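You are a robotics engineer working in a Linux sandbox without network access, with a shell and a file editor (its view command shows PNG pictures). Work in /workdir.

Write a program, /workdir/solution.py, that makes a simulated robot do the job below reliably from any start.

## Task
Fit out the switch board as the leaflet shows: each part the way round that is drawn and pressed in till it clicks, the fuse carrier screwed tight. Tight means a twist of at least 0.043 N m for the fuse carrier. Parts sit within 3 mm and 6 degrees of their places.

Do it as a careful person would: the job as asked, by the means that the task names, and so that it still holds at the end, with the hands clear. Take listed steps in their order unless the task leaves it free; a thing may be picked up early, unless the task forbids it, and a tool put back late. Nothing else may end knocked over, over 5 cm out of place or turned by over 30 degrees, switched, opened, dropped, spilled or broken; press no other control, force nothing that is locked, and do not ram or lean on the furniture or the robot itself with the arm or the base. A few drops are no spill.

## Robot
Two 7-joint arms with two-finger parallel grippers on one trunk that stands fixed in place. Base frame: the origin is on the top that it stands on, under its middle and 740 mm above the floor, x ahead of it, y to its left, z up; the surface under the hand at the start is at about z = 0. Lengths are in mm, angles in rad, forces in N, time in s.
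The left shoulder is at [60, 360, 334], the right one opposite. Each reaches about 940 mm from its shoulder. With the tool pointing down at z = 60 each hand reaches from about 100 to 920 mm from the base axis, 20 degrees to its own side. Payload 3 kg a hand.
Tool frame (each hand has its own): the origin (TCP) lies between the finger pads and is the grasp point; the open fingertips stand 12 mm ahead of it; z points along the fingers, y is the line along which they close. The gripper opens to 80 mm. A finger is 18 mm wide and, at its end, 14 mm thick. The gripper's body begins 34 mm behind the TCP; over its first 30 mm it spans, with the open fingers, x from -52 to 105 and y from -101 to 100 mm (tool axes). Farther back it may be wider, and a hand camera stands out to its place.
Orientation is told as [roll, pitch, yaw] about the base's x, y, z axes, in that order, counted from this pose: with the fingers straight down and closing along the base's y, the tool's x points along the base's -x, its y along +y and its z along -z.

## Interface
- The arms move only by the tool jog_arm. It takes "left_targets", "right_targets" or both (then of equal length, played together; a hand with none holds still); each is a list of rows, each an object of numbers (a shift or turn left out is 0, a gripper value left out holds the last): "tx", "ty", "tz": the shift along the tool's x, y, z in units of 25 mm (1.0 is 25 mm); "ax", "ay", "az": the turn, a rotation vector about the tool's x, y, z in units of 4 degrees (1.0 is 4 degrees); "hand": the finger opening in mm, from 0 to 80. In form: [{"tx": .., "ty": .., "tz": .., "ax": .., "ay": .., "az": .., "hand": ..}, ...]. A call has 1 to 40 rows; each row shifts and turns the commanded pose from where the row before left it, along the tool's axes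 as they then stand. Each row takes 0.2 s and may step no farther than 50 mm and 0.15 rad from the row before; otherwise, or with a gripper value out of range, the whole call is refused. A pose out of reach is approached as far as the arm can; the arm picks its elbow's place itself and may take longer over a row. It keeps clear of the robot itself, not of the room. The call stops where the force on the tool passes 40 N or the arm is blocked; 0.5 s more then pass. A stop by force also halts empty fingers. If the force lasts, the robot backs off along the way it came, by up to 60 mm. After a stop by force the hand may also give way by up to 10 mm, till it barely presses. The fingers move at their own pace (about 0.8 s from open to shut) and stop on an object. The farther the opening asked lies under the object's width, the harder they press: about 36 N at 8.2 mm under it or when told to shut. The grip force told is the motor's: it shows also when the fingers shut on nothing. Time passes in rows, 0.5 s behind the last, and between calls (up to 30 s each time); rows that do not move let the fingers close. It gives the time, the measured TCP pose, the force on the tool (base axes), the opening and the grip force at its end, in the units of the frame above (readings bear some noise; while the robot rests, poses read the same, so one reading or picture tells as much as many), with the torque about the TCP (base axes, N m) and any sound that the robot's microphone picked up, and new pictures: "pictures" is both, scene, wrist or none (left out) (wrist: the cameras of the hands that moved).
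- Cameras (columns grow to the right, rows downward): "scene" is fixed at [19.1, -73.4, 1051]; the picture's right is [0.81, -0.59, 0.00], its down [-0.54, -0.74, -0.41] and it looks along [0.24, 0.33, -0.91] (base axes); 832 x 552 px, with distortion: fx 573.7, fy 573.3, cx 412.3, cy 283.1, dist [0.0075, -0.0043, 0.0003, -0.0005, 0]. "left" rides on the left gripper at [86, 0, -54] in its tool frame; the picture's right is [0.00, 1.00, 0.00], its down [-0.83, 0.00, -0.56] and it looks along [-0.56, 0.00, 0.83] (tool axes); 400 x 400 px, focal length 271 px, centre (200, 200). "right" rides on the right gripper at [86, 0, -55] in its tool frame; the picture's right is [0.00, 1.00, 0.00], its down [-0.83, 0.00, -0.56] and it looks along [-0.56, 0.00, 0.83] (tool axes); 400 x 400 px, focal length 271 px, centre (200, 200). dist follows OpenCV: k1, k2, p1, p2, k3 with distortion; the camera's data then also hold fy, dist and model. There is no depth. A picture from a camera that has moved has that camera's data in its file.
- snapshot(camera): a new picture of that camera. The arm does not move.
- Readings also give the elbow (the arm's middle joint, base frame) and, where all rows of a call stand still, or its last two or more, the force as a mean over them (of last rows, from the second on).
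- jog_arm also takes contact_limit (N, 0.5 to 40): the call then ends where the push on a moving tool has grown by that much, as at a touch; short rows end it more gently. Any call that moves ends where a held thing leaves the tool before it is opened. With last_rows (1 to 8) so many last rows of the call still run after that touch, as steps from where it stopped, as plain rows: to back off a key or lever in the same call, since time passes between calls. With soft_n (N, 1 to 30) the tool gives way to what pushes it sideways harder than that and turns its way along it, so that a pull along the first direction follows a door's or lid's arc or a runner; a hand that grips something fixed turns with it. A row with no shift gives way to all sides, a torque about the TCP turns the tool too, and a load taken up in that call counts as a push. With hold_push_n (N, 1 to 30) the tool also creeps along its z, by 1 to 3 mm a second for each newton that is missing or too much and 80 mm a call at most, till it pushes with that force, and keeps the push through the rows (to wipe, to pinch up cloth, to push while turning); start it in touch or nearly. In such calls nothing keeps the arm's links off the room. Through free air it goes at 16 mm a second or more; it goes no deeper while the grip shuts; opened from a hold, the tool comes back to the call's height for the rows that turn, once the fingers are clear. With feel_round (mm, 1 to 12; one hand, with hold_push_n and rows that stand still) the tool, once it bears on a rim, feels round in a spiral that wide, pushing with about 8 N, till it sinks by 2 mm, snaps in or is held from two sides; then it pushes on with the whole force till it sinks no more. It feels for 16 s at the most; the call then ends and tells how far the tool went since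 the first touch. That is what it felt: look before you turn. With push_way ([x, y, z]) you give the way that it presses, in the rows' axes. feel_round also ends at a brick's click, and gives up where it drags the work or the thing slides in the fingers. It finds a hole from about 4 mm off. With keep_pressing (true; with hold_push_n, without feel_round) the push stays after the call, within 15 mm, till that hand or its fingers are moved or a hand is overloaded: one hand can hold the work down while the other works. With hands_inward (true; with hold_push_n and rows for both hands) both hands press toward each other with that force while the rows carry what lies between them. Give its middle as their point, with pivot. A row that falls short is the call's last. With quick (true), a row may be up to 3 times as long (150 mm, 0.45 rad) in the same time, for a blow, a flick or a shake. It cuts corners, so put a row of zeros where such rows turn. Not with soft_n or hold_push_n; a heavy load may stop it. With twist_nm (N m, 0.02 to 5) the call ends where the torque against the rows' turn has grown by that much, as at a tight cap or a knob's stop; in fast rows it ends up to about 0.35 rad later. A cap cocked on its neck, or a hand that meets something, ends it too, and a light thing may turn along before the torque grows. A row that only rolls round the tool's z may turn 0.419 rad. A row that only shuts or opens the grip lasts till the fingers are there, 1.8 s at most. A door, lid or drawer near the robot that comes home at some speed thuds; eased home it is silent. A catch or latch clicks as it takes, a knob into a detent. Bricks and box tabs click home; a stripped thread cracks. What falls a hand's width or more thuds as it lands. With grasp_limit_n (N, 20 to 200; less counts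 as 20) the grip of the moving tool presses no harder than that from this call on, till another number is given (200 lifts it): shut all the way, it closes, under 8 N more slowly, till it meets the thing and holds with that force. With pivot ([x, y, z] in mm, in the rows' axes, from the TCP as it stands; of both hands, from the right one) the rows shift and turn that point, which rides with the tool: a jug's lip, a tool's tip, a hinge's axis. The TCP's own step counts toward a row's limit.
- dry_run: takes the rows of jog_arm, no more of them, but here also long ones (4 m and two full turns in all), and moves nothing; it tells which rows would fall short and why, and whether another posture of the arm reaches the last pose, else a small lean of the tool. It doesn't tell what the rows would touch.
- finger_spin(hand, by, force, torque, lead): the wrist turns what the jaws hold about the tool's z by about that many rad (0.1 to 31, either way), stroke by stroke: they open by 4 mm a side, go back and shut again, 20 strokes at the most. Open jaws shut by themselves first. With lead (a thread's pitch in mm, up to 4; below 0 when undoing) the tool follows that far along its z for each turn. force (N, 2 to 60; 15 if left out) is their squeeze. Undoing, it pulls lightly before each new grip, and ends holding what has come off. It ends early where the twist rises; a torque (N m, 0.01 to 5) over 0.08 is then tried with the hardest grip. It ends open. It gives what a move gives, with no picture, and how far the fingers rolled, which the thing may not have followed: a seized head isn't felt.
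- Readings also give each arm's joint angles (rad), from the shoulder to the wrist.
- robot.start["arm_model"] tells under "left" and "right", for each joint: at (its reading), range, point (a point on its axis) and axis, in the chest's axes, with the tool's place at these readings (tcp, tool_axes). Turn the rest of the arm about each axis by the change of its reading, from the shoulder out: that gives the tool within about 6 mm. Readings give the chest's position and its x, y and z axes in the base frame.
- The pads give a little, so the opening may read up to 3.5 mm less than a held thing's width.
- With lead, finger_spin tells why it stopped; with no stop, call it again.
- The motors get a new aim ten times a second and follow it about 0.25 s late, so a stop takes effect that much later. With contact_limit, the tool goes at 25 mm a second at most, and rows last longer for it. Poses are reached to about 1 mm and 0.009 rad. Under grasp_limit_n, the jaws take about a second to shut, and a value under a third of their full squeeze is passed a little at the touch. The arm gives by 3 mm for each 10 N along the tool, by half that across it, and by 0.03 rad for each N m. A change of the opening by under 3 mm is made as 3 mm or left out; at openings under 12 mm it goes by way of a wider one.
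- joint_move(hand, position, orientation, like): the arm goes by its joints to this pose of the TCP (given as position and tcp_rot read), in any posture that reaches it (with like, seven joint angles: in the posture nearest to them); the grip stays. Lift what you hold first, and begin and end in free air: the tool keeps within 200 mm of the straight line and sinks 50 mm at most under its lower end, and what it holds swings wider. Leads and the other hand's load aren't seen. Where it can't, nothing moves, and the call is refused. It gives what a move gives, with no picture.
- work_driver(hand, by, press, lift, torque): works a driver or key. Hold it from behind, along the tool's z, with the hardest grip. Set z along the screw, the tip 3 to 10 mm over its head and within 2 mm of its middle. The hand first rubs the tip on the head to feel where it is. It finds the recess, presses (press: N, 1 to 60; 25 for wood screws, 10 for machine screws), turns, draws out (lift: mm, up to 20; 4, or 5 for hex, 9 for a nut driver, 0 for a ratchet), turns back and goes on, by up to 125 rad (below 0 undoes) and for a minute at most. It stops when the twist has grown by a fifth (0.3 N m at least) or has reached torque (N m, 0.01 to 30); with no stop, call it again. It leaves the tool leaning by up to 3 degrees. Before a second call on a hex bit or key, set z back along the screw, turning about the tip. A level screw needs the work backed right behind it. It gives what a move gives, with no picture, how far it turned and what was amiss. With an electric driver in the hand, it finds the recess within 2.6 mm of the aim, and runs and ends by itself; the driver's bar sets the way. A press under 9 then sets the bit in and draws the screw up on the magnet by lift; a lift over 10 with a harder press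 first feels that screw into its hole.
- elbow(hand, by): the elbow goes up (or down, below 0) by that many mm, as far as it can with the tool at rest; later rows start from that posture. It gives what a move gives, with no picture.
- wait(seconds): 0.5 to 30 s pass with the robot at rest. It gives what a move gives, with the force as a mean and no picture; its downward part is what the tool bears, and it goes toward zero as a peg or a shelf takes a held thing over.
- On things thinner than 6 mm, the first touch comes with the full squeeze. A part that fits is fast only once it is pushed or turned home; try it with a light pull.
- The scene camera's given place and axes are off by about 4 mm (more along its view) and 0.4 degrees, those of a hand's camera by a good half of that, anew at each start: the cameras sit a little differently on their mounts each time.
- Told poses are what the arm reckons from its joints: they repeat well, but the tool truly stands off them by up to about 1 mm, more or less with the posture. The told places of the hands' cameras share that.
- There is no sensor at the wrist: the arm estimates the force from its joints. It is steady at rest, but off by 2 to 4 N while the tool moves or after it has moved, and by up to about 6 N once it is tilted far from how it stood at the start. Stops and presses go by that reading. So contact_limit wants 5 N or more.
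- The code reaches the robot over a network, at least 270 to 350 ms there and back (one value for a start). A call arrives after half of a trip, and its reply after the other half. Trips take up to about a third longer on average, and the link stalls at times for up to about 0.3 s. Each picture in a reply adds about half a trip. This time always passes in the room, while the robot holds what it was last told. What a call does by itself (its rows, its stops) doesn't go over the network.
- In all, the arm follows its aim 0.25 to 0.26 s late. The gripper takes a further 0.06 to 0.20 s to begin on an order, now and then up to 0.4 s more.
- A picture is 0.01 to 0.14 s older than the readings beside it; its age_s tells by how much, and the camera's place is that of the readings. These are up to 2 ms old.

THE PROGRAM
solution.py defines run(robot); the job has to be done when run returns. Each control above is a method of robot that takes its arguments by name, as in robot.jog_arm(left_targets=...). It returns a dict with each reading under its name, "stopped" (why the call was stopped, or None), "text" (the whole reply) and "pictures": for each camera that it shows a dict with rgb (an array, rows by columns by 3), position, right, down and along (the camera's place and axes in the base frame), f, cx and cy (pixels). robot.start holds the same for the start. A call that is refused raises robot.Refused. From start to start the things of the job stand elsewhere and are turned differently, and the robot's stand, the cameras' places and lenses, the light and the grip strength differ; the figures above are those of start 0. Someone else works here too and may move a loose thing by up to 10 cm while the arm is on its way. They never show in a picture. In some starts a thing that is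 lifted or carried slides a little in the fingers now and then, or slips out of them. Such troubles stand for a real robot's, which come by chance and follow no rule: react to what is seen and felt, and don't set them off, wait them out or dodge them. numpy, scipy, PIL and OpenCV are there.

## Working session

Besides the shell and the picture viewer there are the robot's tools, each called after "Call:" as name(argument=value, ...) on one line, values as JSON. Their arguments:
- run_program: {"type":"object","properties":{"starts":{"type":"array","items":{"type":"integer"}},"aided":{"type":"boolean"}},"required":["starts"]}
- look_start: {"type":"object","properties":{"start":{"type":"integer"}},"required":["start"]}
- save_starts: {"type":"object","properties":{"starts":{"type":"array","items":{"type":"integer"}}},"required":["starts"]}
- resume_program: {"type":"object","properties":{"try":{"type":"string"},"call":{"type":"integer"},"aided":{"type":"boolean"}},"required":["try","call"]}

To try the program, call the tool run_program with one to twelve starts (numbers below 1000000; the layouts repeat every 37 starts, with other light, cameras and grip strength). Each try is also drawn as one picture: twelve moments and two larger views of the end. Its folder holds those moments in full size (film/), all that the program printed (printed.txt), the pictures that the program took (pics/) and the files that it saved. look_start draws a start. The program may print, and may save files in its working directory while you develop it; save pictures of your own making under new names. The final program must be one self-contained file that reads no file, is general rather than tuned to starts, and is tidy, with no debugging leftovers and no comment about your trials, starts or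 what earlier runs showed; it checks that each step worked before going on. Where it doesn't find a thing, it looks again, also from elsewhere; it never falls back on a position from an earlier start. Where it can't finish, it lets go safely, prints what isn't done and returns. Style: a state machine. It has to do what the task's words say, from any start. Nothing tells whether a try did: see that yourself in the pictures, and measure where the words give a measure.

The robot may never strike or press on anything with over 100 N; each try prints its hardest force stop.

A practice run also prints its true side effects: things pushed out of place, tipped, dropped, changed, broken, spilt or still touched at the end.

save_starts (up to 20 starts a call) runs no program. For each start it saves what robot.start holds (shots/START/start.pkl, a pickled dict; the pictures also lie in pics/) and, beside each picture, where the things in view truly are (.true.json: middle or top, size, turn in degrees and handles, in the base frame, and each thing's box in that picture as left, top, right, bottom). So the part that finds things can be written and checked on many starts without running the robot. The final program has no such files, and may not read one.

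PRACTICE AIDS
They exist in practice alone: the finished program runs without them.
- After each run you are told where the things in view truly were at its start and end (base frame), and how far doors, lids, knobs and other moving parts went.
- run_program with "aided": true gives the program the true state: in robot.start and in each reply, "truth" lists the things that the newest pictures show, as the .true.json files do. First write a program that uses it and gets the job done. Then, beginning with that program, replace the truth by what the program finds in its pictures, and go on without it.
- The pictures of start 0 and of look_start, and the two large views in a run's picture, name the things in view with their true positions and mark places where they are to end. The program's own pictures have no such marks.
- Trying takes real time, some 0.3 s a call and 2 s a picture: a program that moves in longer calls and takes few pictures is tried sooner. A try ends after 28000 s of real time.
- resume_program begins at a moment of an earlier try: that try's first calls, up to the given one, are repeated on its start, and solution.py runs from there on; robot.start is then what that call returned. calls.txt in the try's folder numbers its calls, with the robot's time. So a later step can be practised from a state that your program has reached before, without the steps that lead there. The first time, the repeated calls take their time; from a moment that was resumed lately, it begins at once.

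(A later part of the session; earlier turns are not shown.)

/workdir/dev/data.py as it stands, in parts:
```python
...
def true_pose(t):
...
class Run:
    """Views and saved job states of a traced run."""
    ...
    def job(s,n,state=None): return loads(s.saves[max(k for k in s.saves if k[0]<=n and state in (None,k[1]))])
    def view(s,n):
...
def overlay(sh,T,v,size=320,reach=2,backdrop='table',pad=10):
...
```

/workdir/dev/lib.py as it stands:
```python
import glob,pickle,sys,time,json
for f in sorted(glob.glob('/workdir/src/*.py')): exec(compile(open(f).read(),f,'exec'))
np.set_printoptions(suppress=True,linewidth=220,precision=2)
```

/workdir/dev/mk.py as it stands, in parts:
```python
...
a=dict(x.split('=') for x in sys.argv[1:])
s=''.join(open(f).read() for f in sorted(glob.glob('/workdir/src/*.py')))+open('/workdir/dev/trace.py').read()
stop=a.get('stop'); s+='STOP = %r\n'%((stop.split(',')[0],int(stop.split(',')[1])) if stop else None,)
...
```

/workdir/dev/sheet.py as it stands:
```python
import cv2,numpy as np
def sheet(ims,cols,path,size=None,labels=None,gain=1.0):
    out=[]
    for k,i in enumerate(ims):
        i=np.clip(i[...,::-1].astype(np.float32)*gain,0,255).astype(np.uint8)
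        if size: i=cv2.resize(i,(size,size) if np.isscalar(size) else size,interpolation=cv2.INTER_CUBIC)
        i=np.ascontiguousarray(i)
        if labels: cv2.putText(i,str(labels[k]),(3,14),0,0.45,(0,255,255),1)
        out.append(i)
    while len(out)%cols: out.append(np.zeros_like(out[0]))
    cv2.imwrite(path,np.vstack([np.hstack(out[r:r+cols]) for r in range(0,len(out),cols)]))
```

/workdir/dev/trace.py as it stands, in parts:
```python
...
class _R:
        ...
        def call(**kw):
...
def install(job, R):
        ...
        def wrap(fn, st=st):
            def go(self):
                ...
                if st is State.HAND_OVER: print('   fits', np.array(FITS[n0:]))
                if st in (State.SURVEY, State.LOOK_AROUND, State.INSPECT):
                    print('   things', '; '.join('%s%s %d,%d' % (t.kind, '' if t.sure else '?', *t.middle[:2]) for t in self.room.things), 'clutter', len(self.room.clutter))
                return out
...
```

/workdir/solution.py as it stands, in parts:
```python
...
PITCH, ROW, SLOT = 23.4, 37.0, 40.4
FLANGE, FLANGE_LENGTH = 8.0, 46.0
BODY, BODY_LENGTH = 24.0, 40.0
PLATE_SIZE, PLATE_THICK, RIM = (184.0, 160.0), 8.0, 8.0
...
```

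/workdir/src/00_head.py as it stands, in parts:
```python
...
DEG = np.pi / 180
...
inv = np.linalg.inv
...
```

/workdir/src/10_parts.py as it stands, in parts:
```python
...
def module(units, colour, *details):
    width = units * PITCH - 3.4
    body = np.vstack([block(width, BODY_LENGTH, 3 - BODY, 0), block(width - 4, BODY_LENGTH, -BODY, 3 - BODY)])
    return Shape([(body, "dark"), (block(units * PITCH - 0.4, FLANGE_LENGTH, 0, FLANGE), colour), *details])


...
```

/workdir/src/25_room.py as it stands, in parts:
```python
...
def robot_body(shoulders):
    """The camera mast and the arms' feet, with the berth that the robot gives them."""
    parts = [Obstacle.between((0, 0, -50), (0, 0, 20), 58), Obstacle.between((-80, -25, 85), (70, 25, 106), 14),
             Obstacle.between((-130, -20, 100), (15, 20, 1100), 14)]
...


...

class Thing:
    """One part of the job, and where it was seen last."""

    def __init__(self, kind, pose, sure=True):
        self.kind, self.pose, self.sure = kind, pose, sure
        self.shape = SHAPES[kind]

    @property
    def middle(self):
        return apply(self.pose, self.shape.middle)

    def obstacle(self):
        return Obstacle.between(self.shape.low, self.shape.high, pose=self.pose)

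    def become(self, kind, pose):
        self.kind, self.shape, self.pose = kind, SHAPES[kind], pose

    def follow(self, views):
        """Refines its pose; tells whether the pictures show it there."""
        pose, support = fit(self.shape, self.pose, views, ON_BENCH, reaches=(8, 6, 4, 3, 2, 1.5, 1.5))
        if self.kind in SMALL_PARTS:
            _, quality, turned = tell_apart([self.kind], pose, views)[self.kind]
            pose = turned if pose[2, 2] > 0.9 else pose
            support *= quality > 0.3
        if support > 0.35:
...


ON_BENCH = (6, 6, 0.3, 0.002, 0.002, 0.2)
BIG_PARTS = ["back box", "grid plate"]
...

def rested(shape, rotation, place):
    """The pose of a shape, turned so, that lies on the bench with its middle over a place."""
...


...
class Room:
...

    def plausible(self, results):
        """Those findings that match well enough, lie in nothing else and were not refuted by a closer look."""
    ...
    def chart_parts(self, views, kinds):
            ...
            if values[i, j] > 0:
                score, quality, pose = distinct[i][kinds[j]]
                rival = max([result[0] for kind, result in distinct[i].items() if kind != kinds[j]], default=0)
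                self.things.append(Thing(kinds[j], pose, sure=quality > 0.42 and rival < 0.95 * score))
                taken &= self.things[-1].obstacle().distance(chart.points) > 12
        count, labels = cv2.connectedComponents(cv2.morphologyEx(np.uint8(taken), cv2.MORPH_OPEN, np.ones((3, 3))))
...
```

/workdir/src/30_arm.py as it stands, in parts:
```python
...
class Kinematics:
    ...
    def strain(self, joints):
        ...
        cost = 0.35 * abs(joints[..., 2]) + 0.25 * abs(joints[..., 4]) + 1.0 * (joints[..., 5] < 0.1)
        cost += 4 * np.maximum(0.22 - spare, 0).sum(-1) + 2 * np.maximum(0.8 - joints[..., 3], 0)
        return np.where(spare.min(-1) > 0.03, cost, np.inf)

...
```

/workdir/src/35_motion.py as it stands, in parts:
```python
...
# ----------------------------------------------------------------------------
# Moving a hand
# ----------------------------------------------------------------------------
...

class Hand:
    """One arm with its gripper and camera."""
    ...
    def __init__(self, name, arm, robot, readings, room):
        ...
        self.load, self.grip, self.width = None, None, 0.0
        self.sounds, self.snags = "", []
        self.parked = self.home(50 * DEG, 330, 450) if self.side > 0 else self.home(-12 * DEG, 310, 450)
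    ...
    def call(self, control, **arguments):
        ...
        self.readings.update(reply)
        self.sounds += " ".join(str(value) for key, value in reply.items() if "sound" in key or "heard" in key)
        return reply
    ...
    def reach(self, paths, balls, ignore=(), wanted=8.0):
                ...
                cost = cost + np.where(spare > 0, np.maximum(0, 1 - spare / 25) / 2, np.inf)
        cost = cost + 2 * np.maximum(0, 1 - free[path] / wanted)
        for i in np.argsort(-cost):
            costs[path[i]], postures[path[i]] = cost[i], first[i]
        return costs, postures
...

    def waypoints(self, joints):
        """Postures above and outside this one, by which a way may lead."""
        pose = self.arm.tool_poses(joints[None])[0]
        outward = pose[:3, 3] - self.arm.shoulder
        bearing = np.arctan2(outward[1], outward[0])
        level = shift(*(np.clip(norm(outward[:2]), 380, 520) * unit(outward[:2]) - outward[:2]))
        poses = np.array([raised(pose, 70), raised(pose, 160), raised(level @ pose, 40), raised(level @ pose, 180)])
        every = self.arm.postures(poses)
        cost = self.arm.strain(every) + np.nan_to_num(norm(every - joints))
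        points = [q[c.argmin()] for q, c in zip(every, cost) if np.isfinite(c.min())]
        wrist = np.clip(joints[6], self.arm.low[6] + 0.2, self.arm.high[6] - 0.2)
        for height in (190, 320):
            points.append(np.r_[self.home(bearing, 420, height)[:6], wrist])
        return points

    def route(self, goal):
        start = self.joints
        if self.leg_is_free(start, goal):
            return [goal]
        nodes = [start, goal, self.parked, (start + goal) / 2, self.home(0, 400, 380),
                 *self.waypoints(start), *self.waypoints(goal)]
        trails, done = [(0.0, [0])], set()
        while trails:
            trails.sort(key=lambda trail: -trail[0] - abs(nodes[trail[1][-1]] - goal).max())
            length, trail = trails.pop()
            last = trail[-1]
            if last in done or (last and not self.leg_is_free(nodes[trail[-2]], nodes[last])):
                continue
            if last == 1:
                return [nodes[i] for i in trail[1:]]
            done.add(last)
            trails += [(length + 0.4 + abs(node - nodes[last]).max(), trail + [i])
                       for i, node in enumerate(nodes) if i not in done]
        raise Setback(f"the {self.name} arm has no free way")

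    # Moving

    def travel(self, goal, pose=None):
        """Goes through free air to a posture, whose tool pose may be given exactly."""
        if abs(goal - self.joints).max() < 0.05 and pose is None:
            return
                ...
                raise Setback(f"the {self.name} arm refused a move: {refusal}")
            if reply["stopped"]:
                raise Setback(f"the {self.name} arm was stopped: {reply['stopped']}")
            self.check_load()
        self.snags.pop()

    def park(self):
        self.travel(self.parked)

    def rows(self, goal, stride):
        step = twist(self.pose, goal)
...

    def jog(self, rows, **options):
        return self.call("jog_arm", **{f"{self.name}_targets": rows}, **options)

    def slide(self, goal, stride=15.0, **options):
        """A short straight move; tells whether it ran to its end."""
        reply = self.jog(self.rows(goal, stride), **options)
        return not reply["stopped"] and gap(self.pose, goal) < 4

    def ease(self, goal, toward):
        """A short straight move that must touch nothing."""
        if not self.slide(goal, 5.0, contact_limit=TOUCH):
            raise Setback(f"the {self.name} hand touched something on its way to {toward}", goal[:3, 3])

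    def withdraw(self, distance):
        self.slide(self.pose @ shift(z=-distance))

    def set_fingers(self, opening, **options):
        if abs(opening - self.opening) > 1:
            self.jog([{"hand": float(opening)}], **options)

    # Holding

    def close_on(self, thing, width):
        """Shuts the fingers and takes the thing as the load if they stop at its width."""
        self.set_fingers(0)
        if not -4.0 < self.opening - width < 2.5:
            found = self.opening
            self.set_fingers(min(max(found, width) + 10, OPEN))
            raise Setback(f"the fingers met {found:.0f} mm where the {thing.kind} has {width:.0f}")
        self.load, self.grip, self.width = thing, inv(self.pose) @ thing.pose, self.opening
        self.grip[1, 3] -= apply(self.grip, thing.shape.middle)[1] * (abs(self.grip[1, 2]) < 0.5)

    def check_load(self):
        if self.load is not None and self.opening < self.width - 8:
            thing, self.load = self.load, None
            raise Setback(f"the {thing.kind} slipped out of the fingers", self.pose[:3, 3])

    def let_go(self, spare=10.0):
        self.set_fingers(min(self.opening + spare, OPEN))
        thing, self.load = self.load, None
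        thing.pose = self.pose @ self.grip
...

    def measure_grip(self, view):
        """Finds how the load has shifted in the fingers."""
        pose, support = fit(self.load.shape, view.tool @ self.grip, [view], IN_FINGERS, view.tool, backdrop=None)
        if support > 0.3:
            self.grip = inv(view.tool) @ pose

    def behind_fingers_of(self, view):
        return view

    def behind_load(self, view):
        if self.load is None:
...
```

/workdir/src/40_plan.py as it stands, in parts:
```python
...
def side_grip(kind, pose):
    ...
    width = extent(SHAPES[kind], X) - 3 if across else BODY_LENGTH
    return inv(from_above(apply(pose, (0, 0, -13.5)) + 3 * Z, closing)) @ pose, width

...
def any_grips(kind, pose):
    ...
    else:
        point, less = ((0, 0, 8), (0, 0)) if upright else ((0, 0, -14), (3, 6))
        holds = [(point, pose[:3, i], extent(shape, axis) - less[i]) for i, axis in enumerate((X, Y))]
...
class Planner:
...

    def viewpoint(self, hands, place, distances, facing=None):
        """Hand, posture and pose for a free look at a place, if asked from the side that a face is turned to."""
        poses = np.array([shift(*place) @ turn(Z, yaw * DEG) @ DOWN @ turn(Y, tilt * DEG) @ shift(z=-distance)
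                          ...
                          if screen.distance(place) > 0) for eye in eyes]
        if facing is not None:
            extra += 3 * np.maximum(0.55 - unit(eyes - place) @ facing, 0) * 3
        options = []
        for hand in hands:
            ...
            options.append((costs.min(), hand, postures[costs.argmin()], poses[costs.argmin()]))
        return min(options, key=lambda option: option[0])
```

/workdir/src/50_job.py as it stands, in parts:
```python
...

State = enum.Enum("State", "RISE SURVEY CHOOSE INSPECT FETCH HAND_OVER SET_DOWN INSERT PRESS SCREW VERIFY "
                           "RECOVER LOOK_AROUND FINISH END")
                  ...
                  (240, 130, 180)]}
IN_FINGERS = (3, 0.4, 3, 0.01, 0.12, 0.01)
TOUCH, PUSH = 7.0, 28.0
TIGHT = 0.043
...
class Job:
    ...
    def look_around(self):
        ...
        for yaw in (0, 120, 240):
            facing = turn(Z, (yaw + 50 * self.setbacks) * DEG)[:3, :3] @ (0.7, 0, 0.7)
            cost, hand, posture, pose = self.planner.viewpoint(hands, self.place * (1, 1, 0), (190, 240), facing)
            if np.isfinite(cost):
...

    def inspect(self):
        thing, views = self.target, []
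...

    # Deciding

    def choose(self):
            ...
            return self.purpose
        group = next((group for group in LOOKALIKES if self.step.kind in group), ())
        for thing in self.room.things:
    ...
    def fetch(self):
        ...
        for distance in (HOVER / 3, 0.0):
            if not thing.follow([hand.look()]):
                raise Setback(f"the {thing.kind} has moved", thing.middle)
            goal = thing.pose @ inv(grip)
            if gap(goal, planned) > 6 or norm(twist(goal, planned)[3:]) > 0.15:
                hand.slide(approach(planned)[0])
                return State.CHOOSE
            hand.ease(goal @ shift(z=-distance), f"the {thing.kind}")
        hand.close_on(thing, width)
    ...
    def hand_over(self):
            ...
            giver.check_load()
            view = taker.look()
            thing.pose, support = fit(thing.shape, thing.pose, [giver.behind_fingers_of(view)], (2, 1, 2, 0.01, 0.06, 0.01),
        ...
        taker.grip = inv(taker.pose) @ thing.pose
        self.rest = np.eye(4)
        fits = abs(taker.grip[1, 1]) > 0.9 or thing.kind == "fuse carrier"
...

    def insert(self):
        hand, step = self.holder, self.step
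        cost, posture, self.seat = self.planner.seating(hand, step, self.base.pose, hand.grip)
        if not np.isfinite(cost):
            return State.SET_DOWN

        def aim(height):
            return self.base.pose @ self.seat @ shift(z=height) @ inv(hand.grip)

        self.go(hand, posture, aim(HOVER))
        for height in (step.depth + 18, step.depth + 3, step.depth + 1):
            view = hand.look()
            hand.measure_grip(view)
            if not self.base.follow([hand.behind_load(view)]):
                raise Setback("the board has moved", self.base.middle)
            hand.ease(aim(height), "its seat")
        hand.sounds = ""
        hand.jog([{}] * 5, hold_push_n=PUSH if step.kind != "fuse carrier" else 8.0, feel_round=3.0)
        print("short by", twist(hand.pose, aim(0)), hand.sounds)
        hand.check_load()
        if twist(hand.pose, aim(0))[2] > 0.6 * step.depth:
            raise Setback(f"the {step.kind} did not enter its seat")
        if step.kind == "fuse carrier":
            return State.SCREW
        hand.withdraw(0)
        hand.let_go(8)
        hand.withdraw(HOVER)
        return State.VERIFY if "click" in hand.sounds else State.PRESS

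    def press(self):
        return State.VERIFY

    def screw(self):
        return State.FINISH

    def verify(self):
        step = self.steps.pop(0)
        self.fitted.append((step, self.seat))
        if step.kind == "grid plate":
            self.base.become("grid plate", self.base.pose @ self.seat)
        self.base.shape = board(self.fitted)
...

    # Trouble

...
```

Call:
resume_program(try="011_start0", call=172, aided=true)

```text
start 0: the program ran to its end; ended at 422 s after 46 calls; force stops 1, the hardest at 40 N; side effects: none; picture: runs/013_start0/film.png
truly, at the start (base frame, mm): wooden back box middle [312.0, 211.0, 25.0], turned -82.0 degrees; grid plate middle [419.0, 453.0, 8.0], turned -75.0 degrees; white switch middle [458.0, -55.0, 11.0], turned 30.0 degrees; white switch middle [205.0, 26.0, 11.0], turned 102.0 degrees; white switch middle [185.0, -92.0, 11.0], turned 137.0 degrees; white switch middle [552.0, -16.0, 11.0], turned 38.0 degrees; fan regulator middle [458.0, 170.0, 22.0], turned -100.0 degrees; socket module middle [377.0, 5.0, 16.0], turned -74.0 degrees; red switch middle [108.0, -40.0, 11.0], turned -10.0 degrees; pilot lamp middle [94.0, 231.0, 11.0], turned -98.0 degrees; fuse holder middle [304.0, -101.0, 11.0], turned -95.0 degrees; charging port middle [482.0, 294.0, 11.0], turned 47.0 degrees; fuse carrier middle [233.0, 427.0, 8.0], turned -14.0 degrees; drive middle [382.0, 695.0, 58.0], turned -180.0 degrees; leaflet middle [647.0, 287.0, 133.0], turned -88.0 degrees; fuse stand middle [263.0, 485.0, 12.0], turned -90.0 degrees
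truly, at the end (base frame, mm): wooden back box middle [308.0, 212.0, 25.0], turned -82.0 degrees; grid plate middle [308.0, 212.0, 50.0], turned -82.0 degrees; white switch middle [337.0, 276.0, 54.0], turned -82.0 degrees; white switch middle [205.0, 26.0, 11.0], turned 102.0 degrees; white switch middle [185.0, -92.0, 11.0], turned 137.0 degrees; white switch middle [552.0, -16.0, 11.0], turned 38.0 degrees; fan regulator middle [458.0, 170.0, 22.0], turned -100.0 degrees; socket module middle [377.0, 5.0, 16.0], turned -74.0 degrees; red switch middle [108.0, -40.0, 11.0], turned -10.0 degrees; pilot lamp middle [94.0, 231.0, 11.0], turned -98.0 degrees; fuse holder middle [304.0, -101.0, 11.0], turned -95.0 degrees; charging port middle [482.0, 294.0, 11.0], turned 47.0 degrees; fuse carrier middle [233.0, 427.0, 8.0], turned -14.0 degrees; fuse stand middle [263.0, 485.0, 12.0], turned -90.0 degrees; leaflet middle [647.0, 287.0, 133.0], turned -88.0 degrees; drive middle [382.0, 695.0, 58.0], turned -180.0 degrees
[337.2 274.5  95.2]
0 [337.  274.6  94. ] [-3.16, 1.71, 0.63] None
1 [337.1 274.5  93.1] [-3.43, 1.39, 0.89] None
2 [337.1 274.7  92.2] [-3.46, 1.51, 0.21] None
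3 [336.8 274.9  91.8] [-4.52, 1.13, 1.67] None
4 [336.3 275.3  91.2] [-5.51, 0.6, 3.24] None
5 [336.3 275.3  91.2] [-6.23, 0.53, 4.46] None
6 [335.9 275.5  90.7] [-6.89, 1.22, 5.11] None
7 [335.5 275.9  89.9] [-6.61, 1.41, 5.12] None
8 [336.2 275.6  86.5] [-3.73, 5.05, 1.48] None
9 [336.2 275.6  86.3] [-3.65, 4.84, 2.38] None
10 [336.4 275.4  85.5] [-4.41, 3.97, 2.62] None
11 [336.4 275.4  85.3] [-4.58, 3.39, 3.69] None
12 [336.2 275.5  84.7] [-4.62, 2.23, 3.83] None
13 [336.2 275.5  84.4] [-4.89, 1.53, 5.21] None
14 [336.1 275.4  81.8] [-4.73, 2.48, 2.81] None
15 [336.1 275.4  81.7] [-4.86, 2.08, 3.75] None
16 [336.3 275.8  79.4] [-4.89, 1.36, 3.62] None
17 [336.3 275.8  79. ] [-5.04, 1.11, 4.19] None
18 [336.4 275.8  78.6] [-5.72, 0.0, 6.1] None
19 [336.4 275.8  78.6] [-5.88, -0.38, 6.83] None
20 [336.4 275.9  78.2] [-6.14, -1.33, 8.32] None
21 [336.2 275.8  77.7] [-7.04, -1.53, 9.72] None
22 [336.2 275.8  77.3] [-6.99, -2.23, 11.92] None
23 [336.2 275.8  77.2] [-7.01, -2.66, 12.89] None
24 [336.4 275.9  76.8] [-6.51, -2.98, 13.6] None
25 [336.4 275.9  76.8] [-6.77, -3.77, 15.07] None
26 [336.4 276.   76.7] [-7.08, -4.61, 16.98] None
27 [336.3 275.8  72.8] [-6.67, -2.93, 13.5] None
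   #193 jog_arm None {'heard': 'snap'} F [-6.7, -2.8, 13.6] w 45.1
28 [336.4 275.9  71.9] [-6.71, -2.85, 13.54] snap
29 [336.4 275.9  71.7] [-7.1, -3.71, 15.24] None
30 [336.5 275.8  71.2] [-5.89, -1.04, 15.69] None
31 [336.5 275.8  71.1] [-5.82, -1.03, 15.66] None
32 [336.5 275.8  71.1] [-6.29, -2.29, 18.32] None
33 [336.6 275.8  71.1] [-6.64, -3.29, 20.34] None
34 [336.6 275.9  71. ] [-6.97, -4.29, 22.35] None
35 [336.6 275.9  70.9] [-7.29, -5.21, 24.33] None
[{'name': 'white switch', 'centre': [337.0, 276.0, 54.0], 'size': [23.0, 46.0, 36.0], 'yaw': -82.0, 'tilt': 0, 'foot_top_z': [36.0, 72.0]}]
   #209 jog_arm None {'right hand out of reach, approached as far as the arm can': 'row 2 (row 2: the arm would meet the other arm; short by 3.0 mm and 0.087 rad)'} F [0.6, 2.6, 0.4] w 80.0
END #210 421s fitted 1 cpu 1
```

```bash
cd /workdir && cat runs/013_start0/printed.txt | cut -c1-250; python3 - <<'EOF'
import sys,glob,cv2; sys.path.insert(0,'dev')
from sheet import *
fs=sorted(glob.glob('runs/013_start0/pics/*right.png'))[-3:]
sheet([np.uint8(255*(cv2.imread(f)[...,::-1]/255)**.7) for f in fs],3,'tmp/a.png',size=560)
EOF
```

```text
[337.2 274.5  95.2]
0 [337.  274.6  94. ] [-3.16, 1.71, 0.63] None
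1 [337.1 274.5  93.1] [-3.43, 1.39, 0.89] None
2 [337.1 274.7  92.2] [-3.46, 1.51, 0.21] None
3 [336.8 274.9  91.8] [-4.52, 1.13, 1.67] None
4 [336.3 275.3  91.2] [-5.51, 0.6, 3.24] None
5 [336.3 275.3  91.2] [-6.23, 0.53, 4.46] None
6 [335.9 275.5  90.7] [-6.89, 1.22, 5.11] None
7 [335.5 275.9  89.9] [-6.61, 1.41, 5.12] None
8 [336.2 275.6  86.5] [-3.73, 5.05, 1.48] None
9 [336.2 275.6  86.3] [-3.65, 4.84, 2.38] None
10 [336.4 275.4  85.5] [-4.41, 3.97, 2.62] None
11 [336.4 275.4  85.3] [-4.58, 3.39, 3.69] None
12 [336.2 275.5  84.7] [-4.62, 2.23, 3.83] None
13 [336.2 275.5  84.4] [-4.89, 1.53, 5.21] None
14 [336.1 275.4  81.8] [-4.73, 2.48, 2.81] None
15 [336.1 275.4  81.7] [-4.86, 2.08, 3.75] None
16 [336.3 275.8  79.4] [-4.89, 1.36, 3.62] None
17 [336.3 275.8  79. ] [-5.04, 1.11, 4.19] None
18 [336.4 275.8  78.6] [-5.72, 0.0, 6.1] None
19 [336.4 275.8  78.6] [-5.88, -0.38, 6.83] None
20 [336.4 275.9  78.2] [-6.14, -1.33, 8.32] None
21 [336.2 275.8  77.7] [-7.04, -1.53, 9.72] None
22 [336.2 275.8  77.3] [-6.99, -2.23, 11.92] None
23 [336.2 275.8  77.2] [-7.01, -2.66, 12.89] None
24 [336.4 275.9  76.8] [-6.51, -2.98, 13.6] None
25 [336.4 275.9  76.8] [-6.77, -3.77, 15.07] None
26 [336.4 276.   76.7] [-7.08, -4.61, 16.98] None
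27 [336.3 275.8  72.8] [-6.67, -2.93, 13.5] None
   #193 jog_arm None {'heard': 'snap'} F [-6.7, -2.8, 13.6] w 45.1
28 [336.4 275.9  71.9] [-6.71, -2.85, 13.54] snap
29 [336.4 275.9  71.7] [-7.1, -3.71, 15.24] None
30 [336.5 275.8  71.2] [-5.89, -1.04, 15.69] None
31 [336.5 275.8  71.1] [-5.82, -1.03, 15.66] None
32 [336.5 275.8  71.1] [-6.29, -2.29, 18.32] None
33 [336.6 275.8  71.1] [-6.64, -3.29, 20.34] None
34 [336.6 275.9  71. ] [-6.97, -4.29, 22.35] None
35 [336.6 275.9  70.9] [-7.29, -5.21, 24.33] None
[{'name': 'white switch', 'centre': [337.0, 276.0, 54.0], 'size': [23.0, 46.0, 36.0], 'yaw': -82.0, 'tilt': 0, 'foot_top_z': [36.0, 72.0]}]
   #209 jog_arm None {'right hand out of reach, approached as far as the arm can': 'row 2 (row 2: the arm would meet the other arm; short by 3.0 mm and 0.087 rad)'} F [0.6, 2.6, 0.4] w 80.0
END #210 421s fitted 1 cpu 1
```

View /workdir/tmp/a.png

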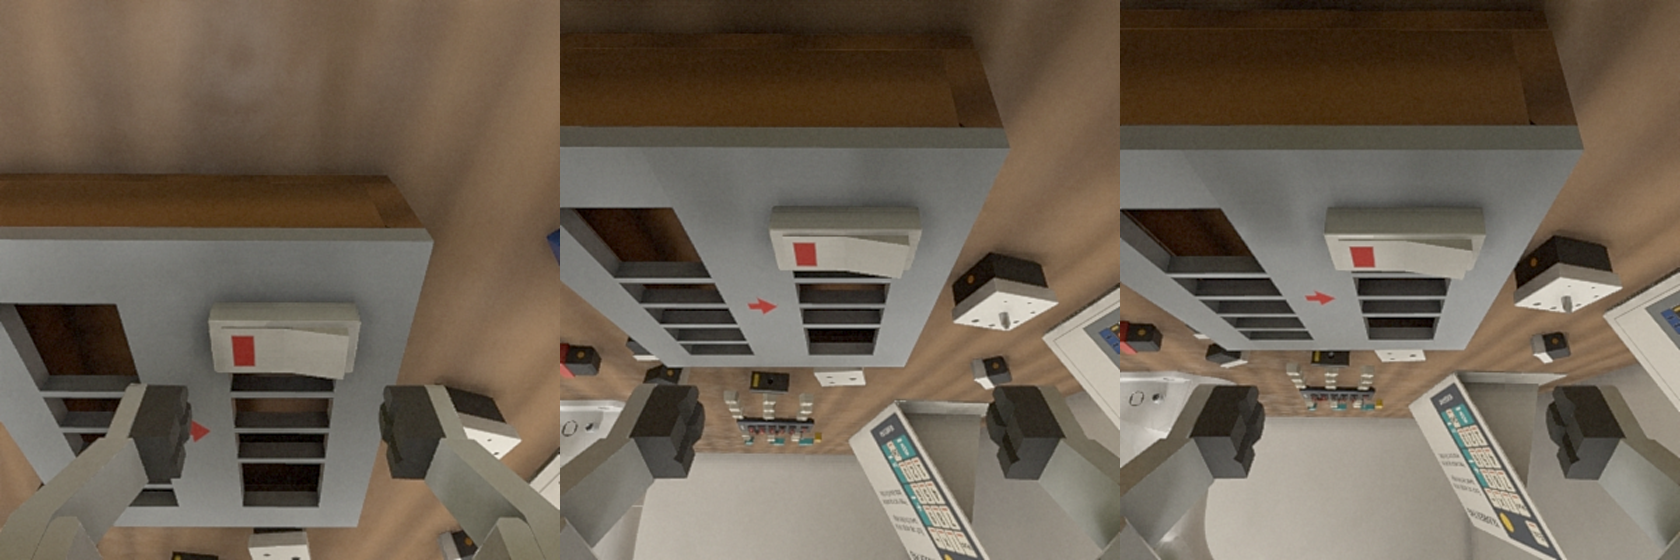

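```bash
cd /workdir
sed -i 's/^FLANGE, FLANGE_LENGTH = 8.0/FLANGE, FLANGE_LENGTH = 10.0/; s/^BODY, BODY_LENGTH = 24.0/BODY, BODY_LENGTH = 22.0/' src/10_parts.py
cat > tmp/a.py <<'EOF'
exec(open('dev/data.py').read())
r=Run('011'); print([k for k in sorted(r.saves)][:14])
j=r.job(34,'INSERT'); h=j.holder; print('from',h.joints)
for k in range(3):
    c,q,seat=j.planner.seating(h,j.step,j.base.pose,h.grip); print(c,q)
    try: print(np.array(h.route(q)))
    except Setback as e: print(e)
    h.snags.append(q)
print(h.arm.low,h.arm.high)
j=r.job(84,'RECOVER'); h=j.hands[0]; print(h.name,h.joints,h.pose[:3,3],h.snags, h.arm.tool_poses(np.array(h.snags))[:,:3])
j=r.job(112,'RECOVER'); h=j.hands[0]; print(h.name,h.joints,h.pose[:3,3],h.snags, h.arm.tool_poses(np.array(h.snags))[:,:3])
print(h.arm.low,h.arm.high, h.parked)
EOF
python3 tmp/a.py
```

```text
[(0, 'RISE'), (2, 'SURVEY'), (26, 'CHOOSE'), (26, 'FETCH'), (34, 'CHOOSE'), (34, 'INSERT'), (36, 'CHOOSE'), (36, 'INSERT'), (36, 'RECOVER'), (40, 'RECOVER'), (41, 'LOOK_AROUND'), (47, 'CHOOSE'), (47, 'INSERT'), (51, 'RECOVER')]
from [-1.52  0.2   1.1   2.78 -0.6   0.32 -1.18]
1.255548977112291 [ 1.67 -1.01 -1.46  2.92 -1.33  1.05 -3.15]
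[[-0.52 -0.44  0.24  2.69  0.13  0.88 -1.71]
 [ 1.67 -1.01 -1.46  2.92 -1.33  1.05 -3.15]]
1.334004830227264 [-1.47  1.01  1.68  2.92 -1.33  1.05 -3.15]
the left arm has no free way
1.4387074238265862 [-0.43 -0.69  1.27  3.    1.11  0.74 -1.65]
[[-0.43 -0.69  1.27  3.    1.11  0.74 -1.65]]
[-2.86 -1.73 -2.86  0.1  -2.86 -0.58 -3.65] [2.86 1.73 2.86 3.04 2.86 3.12 2.08]
right [ 0.74  0.59  0.66  2.19 -0.02  0.38 -1.3 ] [118.5 216.5  86.4] [array([ 0.48,  0.81,  1.04,  2.2 , -1.57,  0.73,  1.57])] [[[ -0.47  -0.87   0.17  81.21]
  [ -0.81   0.5    0.3  207.25]
  [ -0.34  -0.    -0.94  85.98]]]
right [ 0.75  0.58  0.65  2.19 -0.02  0.37 -1.29] [116.9 216.5  86. ] [array([ 0.48,  0.81,  1.04,  2.2 , -1.57,  0.73,  1.57]), array([-2.62, -0.76, -2.15,  2.2 , -1.54,  0.68,  1.57])] [[[ -0.47  -0.87   0.17  81.21]
  [ -0.81   0.5    0.3  207.25]
  [ -0.34  -0.    -0.94  85.98]]

 [[ -0.47  -0.87   0.17  80.01]
  [ -0.81   0.5    0.3  206.99]
  [ -0.34  -0.    -0.94  85.64]]]
[-2.86 -1.73 -2.86  0.1  -2.86 -0.58 -3.65] [2.86 1.73 2.86 3.04 2.86 3.12 2.08] [-0.21 -0.8  -0.    2.47 -0.    1.47  0.  ]
```

```bash
cd /workdir && cat > tmp/a.py <<'EOF'
exec(open('dev/data.py').read())
r=Run('011'); sh=SHAPES['white switch']; ims=[]
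for n in (148,150,155,158,160,168,172):
    v=r.view(n); t=min([t for t in v.rec['truth'] if t['name']=='white switch'],key=lambda t:norm(t['centre']-v.tool[:3,3]))
    if n>165: T=v.tool@r.job(177).hands[0].grip@shift(z=-2)
    elif n>150: T=r.view(155).tool@r.job(177).hands[1].grip@shift(z=-2)
    else: T=true_pose(t)[1]
    if n<=150: P,s=fit(sh,T,[v],ON_BENCH)
    else: P,s=fit(sh,T,[v],(3,3,3,.01,.05,.01),v.tool,backdrop=None)
    print(n,s,apply(inv(v.tool),apply(P,sh.middle)),apply(inv(v.tool),t['centre']))
    ims.append(overlay(sh,P,v,400,backdrop=None if n>150 else 'table'))
sheet(ims,4,'tmp/a.png')
EOF
python3 tmp/a.py
```

```text
148 0.6752577319587629 [-8.    1.38 72.54] [-7.75  1.41 72.38]
150 0.6236559139784946 [-7.6   0.03 27.86] [-7.13  0.18 27.39]
155 0.5773195876288659 [-8.36  0.01  3.08] [-7.51 -0.58  1.94]
158 0.7258883248730964 [-2.84 -0.27 91.61] [-0.85  0.43 89.17]
160 0.7699530516431925 [-1.01  0.32 42.61] [ 1.01  0.94 40.47]
168 0.6137931034482759 [ 0.55 -0.4  17.51] [ 0.56  0.34 16.7 ]
172 0.6527777777777778 [ 0.74 -0.11 17.86] [ 1.11  0.11 17.29]
```

View /workdir/tmp/a.png

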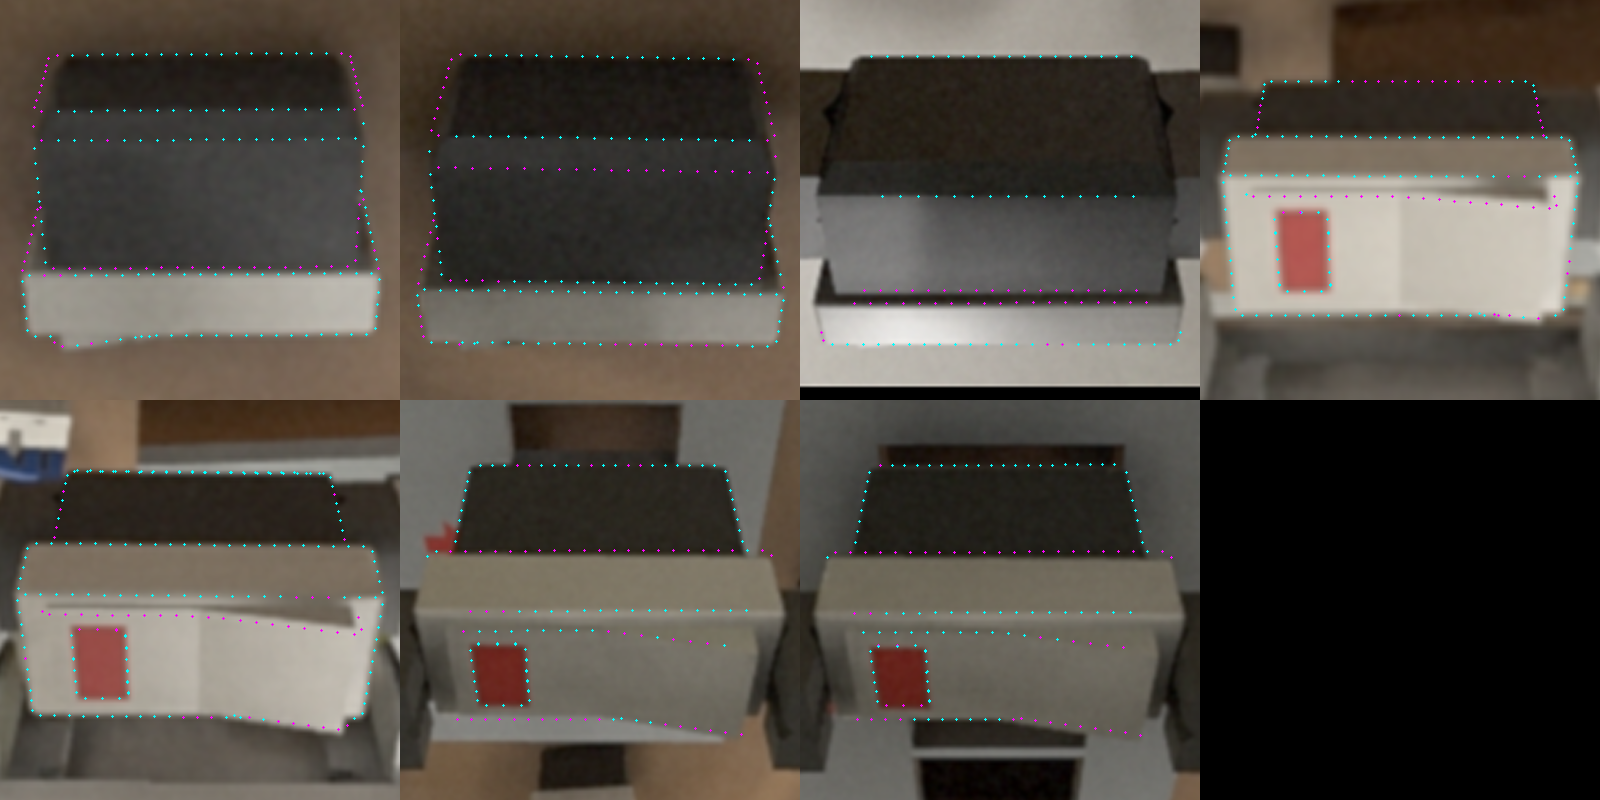

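```bash
cd /workdir && cat > dev/ed.py <<'EOF'
def sub(path, old, new, count=1):
    path='/workdir/src/'+[f for f in __import__('os').listdir('/workdir/src') if f.startswith(path)][0] if '/' not in path else path
    s=open(path).read(); assert old in s,(path,old); open(path,'w').write(s.replace(old,new,count))
def cut(path, start, end, new):
    """replace from start (inclusive) to end (exclusive)"""
    path='/workdir/src/'+[f for f in __import__('os').listdir('/workdir/src') if f.startswith(path)][0]
    s=open(path).read(); i=s.index(start); j=s.index(end,i+1) if end else len(s); open(path,'w').write(s[:i]+new+s[j:])
EOF
python3 - <<'EOF'
exec(open('dev/ed.py').read())
sub('10','block(width - 4, BODY_LENGTH, -BODY, 3 - BODY)','block(width - 4, BODY_LENGTH - 4, -BODY, 3 - BODY)')
sub('10','''    return Shape([(body, "dark"), (block(units * PITCH - 0.4, FLANGE_LENGTH, 0, FLANGE), colour), *details])''',
'''    return Shape([(body, "dark"), (block(units * PITCH - 0.9, FLANGE_LENGTH - 0.6, 0.4, FLANGE), colour), *details])''')
sub('10','block(width, BODY_LENGTH, 3 - BODY, 0)','block(width, BODY_LENGTH, 3 - BODY, 0.4)')
EOF
python3 tmp/a.py
```

```text
148 0.8214285714285714 [-8.02  1.54 72.48] [-7.75  1.41 72.38]
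150 0.7754010695187166 [-7.44  0.15 27.79] [-7.13  0.18 27.39]
155 0.6105263157894737 [-8.04  0.09  2.74] [-7.51 -0.58  1.94]
158 0.78125 [-1.7  -0.21 89.87] [-0.85  0.43 89.17]
160 0.7253886010362695 [-0.2   0.38 41.84] [ 1.01  0.94 40.47]
168 0.7142857142857143 [ 0.5 -0.4 17.6] [ 0.56  0.34 16.7 ]
172 0.7133757961783439 [ 0.74 -0.09 17.54] [ 1.11  0.11 17.29]
```

```bash
cd /workdir && python3 - <<'EOF'
exec(open('dev/ed.py').read())
# ---- things
cut('25','class Thing:','ON_BENCH =','''class Thing:
    """One part of the job, and where it was seen last. It is sure once its face has been seen from near by."""

    def __init__(self, kind, pose):
        self.kind, self.shape, self.pose, self.sure = kind, SHAPES[kind], pose, False

    @property
    def middle(self):
        return apply(self.pose, self.shape.middle)

    def obstacle(self):
        return Obstacle.between(self.shape.low, self.shape.high, pose=self.pose)

    def follow(self, views, least=0.35):
        """Refines its pose; tells whether the pictures show it there."""
        pose, match = fit(self.shape, self.pose, views, ON_BENCH, reaches=(8, 6, 4, 3, 2, 1.5, 1.5))
        if self.kind in SMALL_PARTS:
            match = min(match, max(quality for _, quality, _ in tell_apart(lookalikes(self.kind), pose, views).values()))
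        if match > least:
            self.pose = pose
        return match > least


''')
sub('25','def rested(','''def lookalikes(kind):
    return next((group for group in LOOKALIKES if kind in group), ())


def rested(''')
sub('25','''                score, quality, pose = distinct[i][kinds[j]]
                rival = max([result[0] for kind, result in distinct[i].items() if kind != kinds[j]], default=0)
                self.things.append(Thing(kinds[j], pose, sure=quality > 0.42 and rival < 0.95 * score))
''','''                self.things.append(Thing(kinds[j], distinct[i][kinds[j]][2]))
''')
sub('25','''    def plausible(self''','''    def read_face(self, thing, view):
        """Settles a part's kind and way round by its face; a lookalike that bore that name takes the other."""
        if thing.kind in SMALL_PARTS:
            results = tell_apart(lookalikes(thing.kind), thing.pose, [view])
            kind = best_of(results)
            twins = [other for other in self.things if other.kind == kind != thing.kind and not other.sure]
            for other in twins[:1]:
                other.kind, other.shape = thing.kind, thing.shape
            thing.kind, thing.shape, thing.pose, thing.sure = kind, SHAPES[kind], results[kind][2], True

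    def plausible(self''')
# ---- arm
sub('30','''2 * np.maximum(0.8 - joints[..., 3], 0)''','''2 * np.maximum(0.8 - joints[..., 3], 0)
        cost += 0.5 * np.maximum(abs(joints[..., [0, 2]]) - 1.3, 0).sum(-1)''')
# ---- motion
sub('35','''            costs[path[i]], postures''','''            costs[path[i]], postures''')
sub('35','''cost = cost + 2 * np.maximum(0, 1 - free[path] / wanted)''','''cost = cost + 2 * np.maximum(0, 1 - free[path] / wanted) + 0.08 * abs(first - self.joints).max(1)''')
cut('35','    def waypoints(','    # Moving','''    def waypoints(self, joints):
        """Postures above and outside this one, by which a way may lead."""
        pose = self.arm.tool_poses(joints[None])[0]
        outward = pose[:3, 3] - self.arm.shoulder
        bearing = np.arctan2(outward[1], outward[0])
        level = shift(*(np.clip(norm(outward[:2]), 380, 520) * unit(outward[:2]) - outward[:2]))
        poses = np.array([raised(pose, 70), raised(pose, 160), raised(level @ pose, 40), raised(level @ pose, 180)])
        every = self.arm.postures(poses)
        cost = self.arm.strain(every) + np.nan_to_num(norm(every - joints))
        points = [q[c.argmin()] for q, c in zip(every, cost) if np.isfinite(c.min())]
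        wrist = np.clip(joints[6], self.arm.low[6] + 0.2, self.arm.high[6] - 0.2)
        for height in (190, 320):
            points.append(np.r_[self.home(bearing, 420, height)[:6], wrist])
        return points

    def scattered(self, postures, count):
        """Free postures, well above the bench, drawn round and between the given ones."""
        pairs = self.chance.choice(postures, (30 * count, 2))
        joints = pairs[:, 0] + (pairs[:, 1] - pairs[:, 0]) * self.chance.random((len(pairs), 1)) ** 2
        joints = np.clip(joints + self.chance.normal(0, 0.25, joints.shape), self.arm.low + 0.15, self.arm.high - 0.15)
        poses, balls, obstacles = self.arm.tool_poses(joints), self.balls(), self.room.obstacles()
        free = np.minimum(clearance(placed(poses, balls), balls[:, 3], obstacles, floor=80),
                          self.body_clearance(joints, balls, obstacles, self.partner.joints))
        return list(joints[(free > 20) & (poses[:, 2, 2] < -0.3) & (abs(joints[:, 5]) > 0.15)][:count])

    def shortest_way(self, nodes):
        """The postures that lead from the first node to the second, or None."""
        trails, done = [(0.0, [0])], set()
        while trails:
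            trails.sort(key=lambda trail: -trail[0] - abs(nodes[trail[1][-1]] - nodes[1]).max())
            length, trail = trails.pop()
            last = trail[-1]
            if last in done or (last and not self.leg_is_free(nodes[trail[-2]], nodes[last])):
                continue
            if last == 1:
                return [nodes[i] for i in trail[1:]]
            done.add(last)
            trails += [(length + 0.4 + abs(node - nodes[last]).max(), trail + [i])
                       for i, node in enumerate(nodes) if i not in done]
        return None

    def route(self, goal):
        start = self.joints
        if self.leg_is_free(start, goal):
            return [goal]
        nodes = [start, goal, self.parked, (start + goal) / 2, self.home(0, 400, 380),
                 *self.waypoints(start), *self.waypoints(goal)]
        way = self.shortest_way(nodes) or self.shortest_way(nodes + self.scattered([start, goal, self.parked], 30))
        if way is None:
            raise Setback(f"the {self.name} arm has no free way")
        return way

''')
sub('35','''        self.sounds, self.snags = "", []''','''        self.sounds, self.snags, self.chance = "", [], np.random.default_rng(0)''')
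sub('35','''        self.sounds += " ".join(str(value) for key, value in reply.items() if "sound" in key or "heard" in key)''','''        self.sounds += str(reply.get("heard", ""))''')
sub('35','''            if reply["stopped"]:
                raise Setback(f"the {self.name} arm was stopped: {reply['stopped']}")
            self.check_load()
''','''            self.check_load()
            if reply["stopped"]:
                raise Setback(f"the {self.name} arm was stopped: {reply['stopped']}", self.pose[:3, 3])
''')
cut('35','    def rows(self','    # Holding','''    def jog(self, rows, **options):
        return self.call("jog_arm", **{f"{self.name}_targets": rows}, **options)

    def slide(self, goal, stride=15.0, **options):
        """A short straight move; tells whether it ran to its end."""
        reply = self.jog(rows_for(twist(self.pose, goal), stride), **options)
        return not reply["stopped"] and gap(self.pose, goal) < 4

    def ease(self, goal, toward):
        """A short straight move that must touch nothing."""
        arrived = self.slide(goal, 5.0, contact_limit=TOUCH)
        self.check_load()
        if not arrived:
            raise Setback(f"the {self.name} hand touched something on its way to {toward}", goal[:3, 3])

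    def settle(self, goal):
        """Takes up what a move has left over."""
        for _ in range(2):
            if gap(self.pose, goal) > 0.7:
                self.slide(goal)

    def withdraw(self, distance):
        self.slide(self.pose @ shift(z=-distance))

    def press(self, limit):
        """Pushes along the fingers, step by step, till something snaps in or the limit is reached, and eases off."""
        aim, force = self.pose, np.zeros(3)
        for _ in range(16):
            if self.snapped or -force[2] > limit or norm(force) > 34:
                break
            step = np.r_[np.clip(0.1 * force[:2], -0.6, 0.6), 3.0 if -force[2] < 15 else 1.5, 0, 0, 0]
            stopped = self.jog(rows_for(step, 5.0))["stopped"]
            aim, force = self.pose if stopped else moved(aim, step), self.reading("force") @ self.pose[:3, :3]
        self.jog(rows_for(twist(aim, self.pose), 5.0))

    @property
    def snapped(self):
        return "snap" in self.sounds or "click" in self.sounds

    def set_fingers(self, opening, **options):
        if abs(opening - self.opening) > 1:
            self.jog([{"hand": float(opening)}], **options)

''')
sub('35','class Hand:','''TOUCH = 7.0
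IN_FINGERS = (3, 0.4, 3, 0.01, 0.12, 0.01)


def rows_for(step, stride):
    """The rows of jog_arm that make a straight shift and an even turn."""
    count = min(int(max(norm(step[:3]) / stride, norm(step[3:]) / 0.1)) + 1, 40)
    shifts = Rotation.from_rotvec(-np.outer(np.arange(count), step[3:]) / count).apply(step[:3] / count)
    return [dict(zip(("tx", "ty", "tz", "ax", "ay", "az"), np.r_[s / 25, step[3:] / count / (4 * DEG)].tolist()))
            for s in shifts]


class Hand:''')
cut('35','    def measure_grip(','    def behind_load','''    def measure_grip(self, view):
        """Finds how the load has shifted in the fingers and, if its face is in sight, which way round it is."""
        load = self.load
        load.pose, support = fit(load.shape, view.tool @ self.grip, [view], IN_FINGERS, view.tool, backdrop=None)
        if support > 0.3:
            if self.grip[2, 2] < -0.7:
                self.room.read_face(load, view)
            self.grip = inv(view.tool) @ load.pose

''')
# ---- plan
sub('40','apply(pose, (0, 0, -14)','apply(pose, (0, 0, -14)') if False else None
sub('40','point, less = ((0, 0, 8), (0, 0)) if upright else ((0, 0, -14), (3, 6))','point, less = ((0, 0, 9), (0, 0)) if upright else ((0, 0, -12), (3, 6))')
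sub('40','apply(pose, (0, 0, -13.5))','apply(pose, (0, 0, -12.5))')
sub('40','''    def viewpoint(self, hands, place, distances, facing=None):
        """Hand, posture and pose for a free look at a place, if asked from the side that a face is turned to."""''','''    def viewpoint(self, hands, place, distances, side):
        """Cost, hand, posture and pose for a free look at a place, if possible from a given side."""''')
sub('40','''        if facing is not None:
            extra += 3 * np.maximum(0.55 - unit(eyes - place) @ facing, 0) * 3
''','''        extra -= 3 * unit(eyes - place) @ side
''')
sub('40','''        return min(options, key=lambda option: option[0])

''','''        return min(options, key=lambda option: option[0])

''')
# ---- job
sub('50','CHOOSE INSPECT FETCH','CHOOSE FETCH')
sub('50','''IN_FINGERS = (3, 0.4, 3, 0.01, 0.12, 0.01)
TOUCH, PUSH = 7.0, 28.0''','''PUSH = 29.0''')
sub('50','''            facing = turn(Z, (yaw + 50 * self.setbacks) * DEG)[:3, :3] @ (0.7, 0, 0.7)
            cost, hand, posture, pose = self.planner.viewpoint(hands, self.place * (1, 1, 0), (190, 240), facing)''','''            side = turn(Z, (yaw + 50 * self.setbacks) * DEG)[:3, 0]
            cost, hand, posture, pose = self.planner.viewpoint(hands, self.place * (1, 1, 0), (190, 240), side)''')
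cut('50','    def inspect(','    # Deciding','')
cut('50','        group = next((group','        parts = [','')
sub('50','''            if not thing.follow([hand.look()]):
                raise Setback(f"the {thing.kind} has moved", thing.middle)
''','''            view = hand.look()
            if not thing.follow([view], 0.45):
                raise Setback(f"the {thing.kind} has moved", thing.middle)
            if thing.pose[2, 2] > 0.9:
                self.room.read_face(thing, view)
''')
sub('50','''if gap(goal, planned) > 6 or norm(twist(goal, planned)[3:]) > 0.15:''','''if thing.kind != self.step.kind or gap(goal, planned) > 6 or norm(twist(goal, planned)[3:]) > 0.15:''')
sub('50','''            hand.ease(goal @ shift(z=-distance), f"the {thing.kind}")''','''            hand.settle(goal @ shift(z=-distance - twist(hand.pose, goal)[2] + distance))
            hand.ease(goal @ shift(z=-distance), f"the {thing.kind}")''') if False else None
cut('50','            view = taker.look()','        self.rest = np.eye(4)','''            thing.pose, _ = fit(thing.shape, thing.pose, [taker.look()], (2, 1, 2, 0.01, 0.06, 0.01), giver.pose,
                                backdrop=None)
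            taker.ease(thing.pose @ inv(taking) @ shift(z=-distance), f"the {thing.kind}")
        taker.close_on(thing, width)
        giver.let_go(22)
        giver.withdraw(HOVER)
        taker.check_load()
        taker.measure_grip(taker.look())
''')
cut('50','    def insert(','    # Trouble','''    def insert(self):
        hand, step = self.holder, self.step
        cost, posture, self.seat = self.planner.seating(hand, step, self.base.pose, hand.grip)
        if not np.isfinite(cost):
            return State.SET_DOWN

        def aim(height):
            return self.base.pose @ self.seat @ shift(z=height) @ inv(hand.grip)

        planned = aim(HOVER)
        self.go(hand, posture, planned)
        for height in (step.depth + 15, step.depth + 2):
            view = hand.look()
            hand.measure_grip(view)
            hidden = step.kind == "grid plate" and gap(view.tool, planned) > 20
            if not hidden and not self.base.follow([hand.behind_load(view)], 0.5):
                raise Setback("the board has moved", self.base.middle)
            if hand.load.kind != step.kind or norm(twist(aim(HOVER), planned)[3:]) > 0.5:
                self.purpose = State.INSERT if hand.load.kind == step.kind else State.SET_DOWN
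                hand.slide(planned)
                return State.CHOOSE
            hand.ease(aim(height), "the seat")
        hand.settle(aim(height))
        hand.sounds = ""
        hand.slide(aim(0), 3.0, contact_limit=TOUCH + 1)
        print("   entered", twist(hand.pose, aim(0)))
        if twist(hand.pose, aim(0))[2] > step.depth - 4:
            hand.jog([{}] * 3, hold_push_n=10.0, feel_round=3.5)
            print("   felt", twist(hand.pose, aim(0)))
        hand.check_load()
        if twist(hand.pose, aim(0))[2] > step.depth - 4:
            raise Setback(f"the {step.kind} did not enter its seat")
        if step.kind == "fuse carrier":
            return State.SCREW
        hand.press(PUSH)
        print("   pressed", twist(hand.pose, aim(0)), hand.sounds)
        hand.let_go(8)
        hand.withdraw(HOVER)
        return State.VERIFY if hand.snapped else State.PRESS

    def press(self):
        return State.VERIFY

    def screw(self):
        return State.END

    def verify(self):
        step = self.steps.pop(0)
        self.fitted.append((step, self.seat))
        if step.kind == "grid plate":
            self.base.kind, self.base.pose = step.kind, self.base.pose @ self.seat
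        self.base.shape = board(self.fitted)
        self.setbacks = 0
        return State.CHOOSE

''')
sub('/workdir/dev/trace.py','State.LOOK_AROUND, State.INSPECT','State.LOOK_AROUND')
sub('/workdir/dev/trace.py',"'' if t.sure else '?'","'!' if t.sure else ''")
EOF
python3 dev/mk.py
```

```text
(no output)
```

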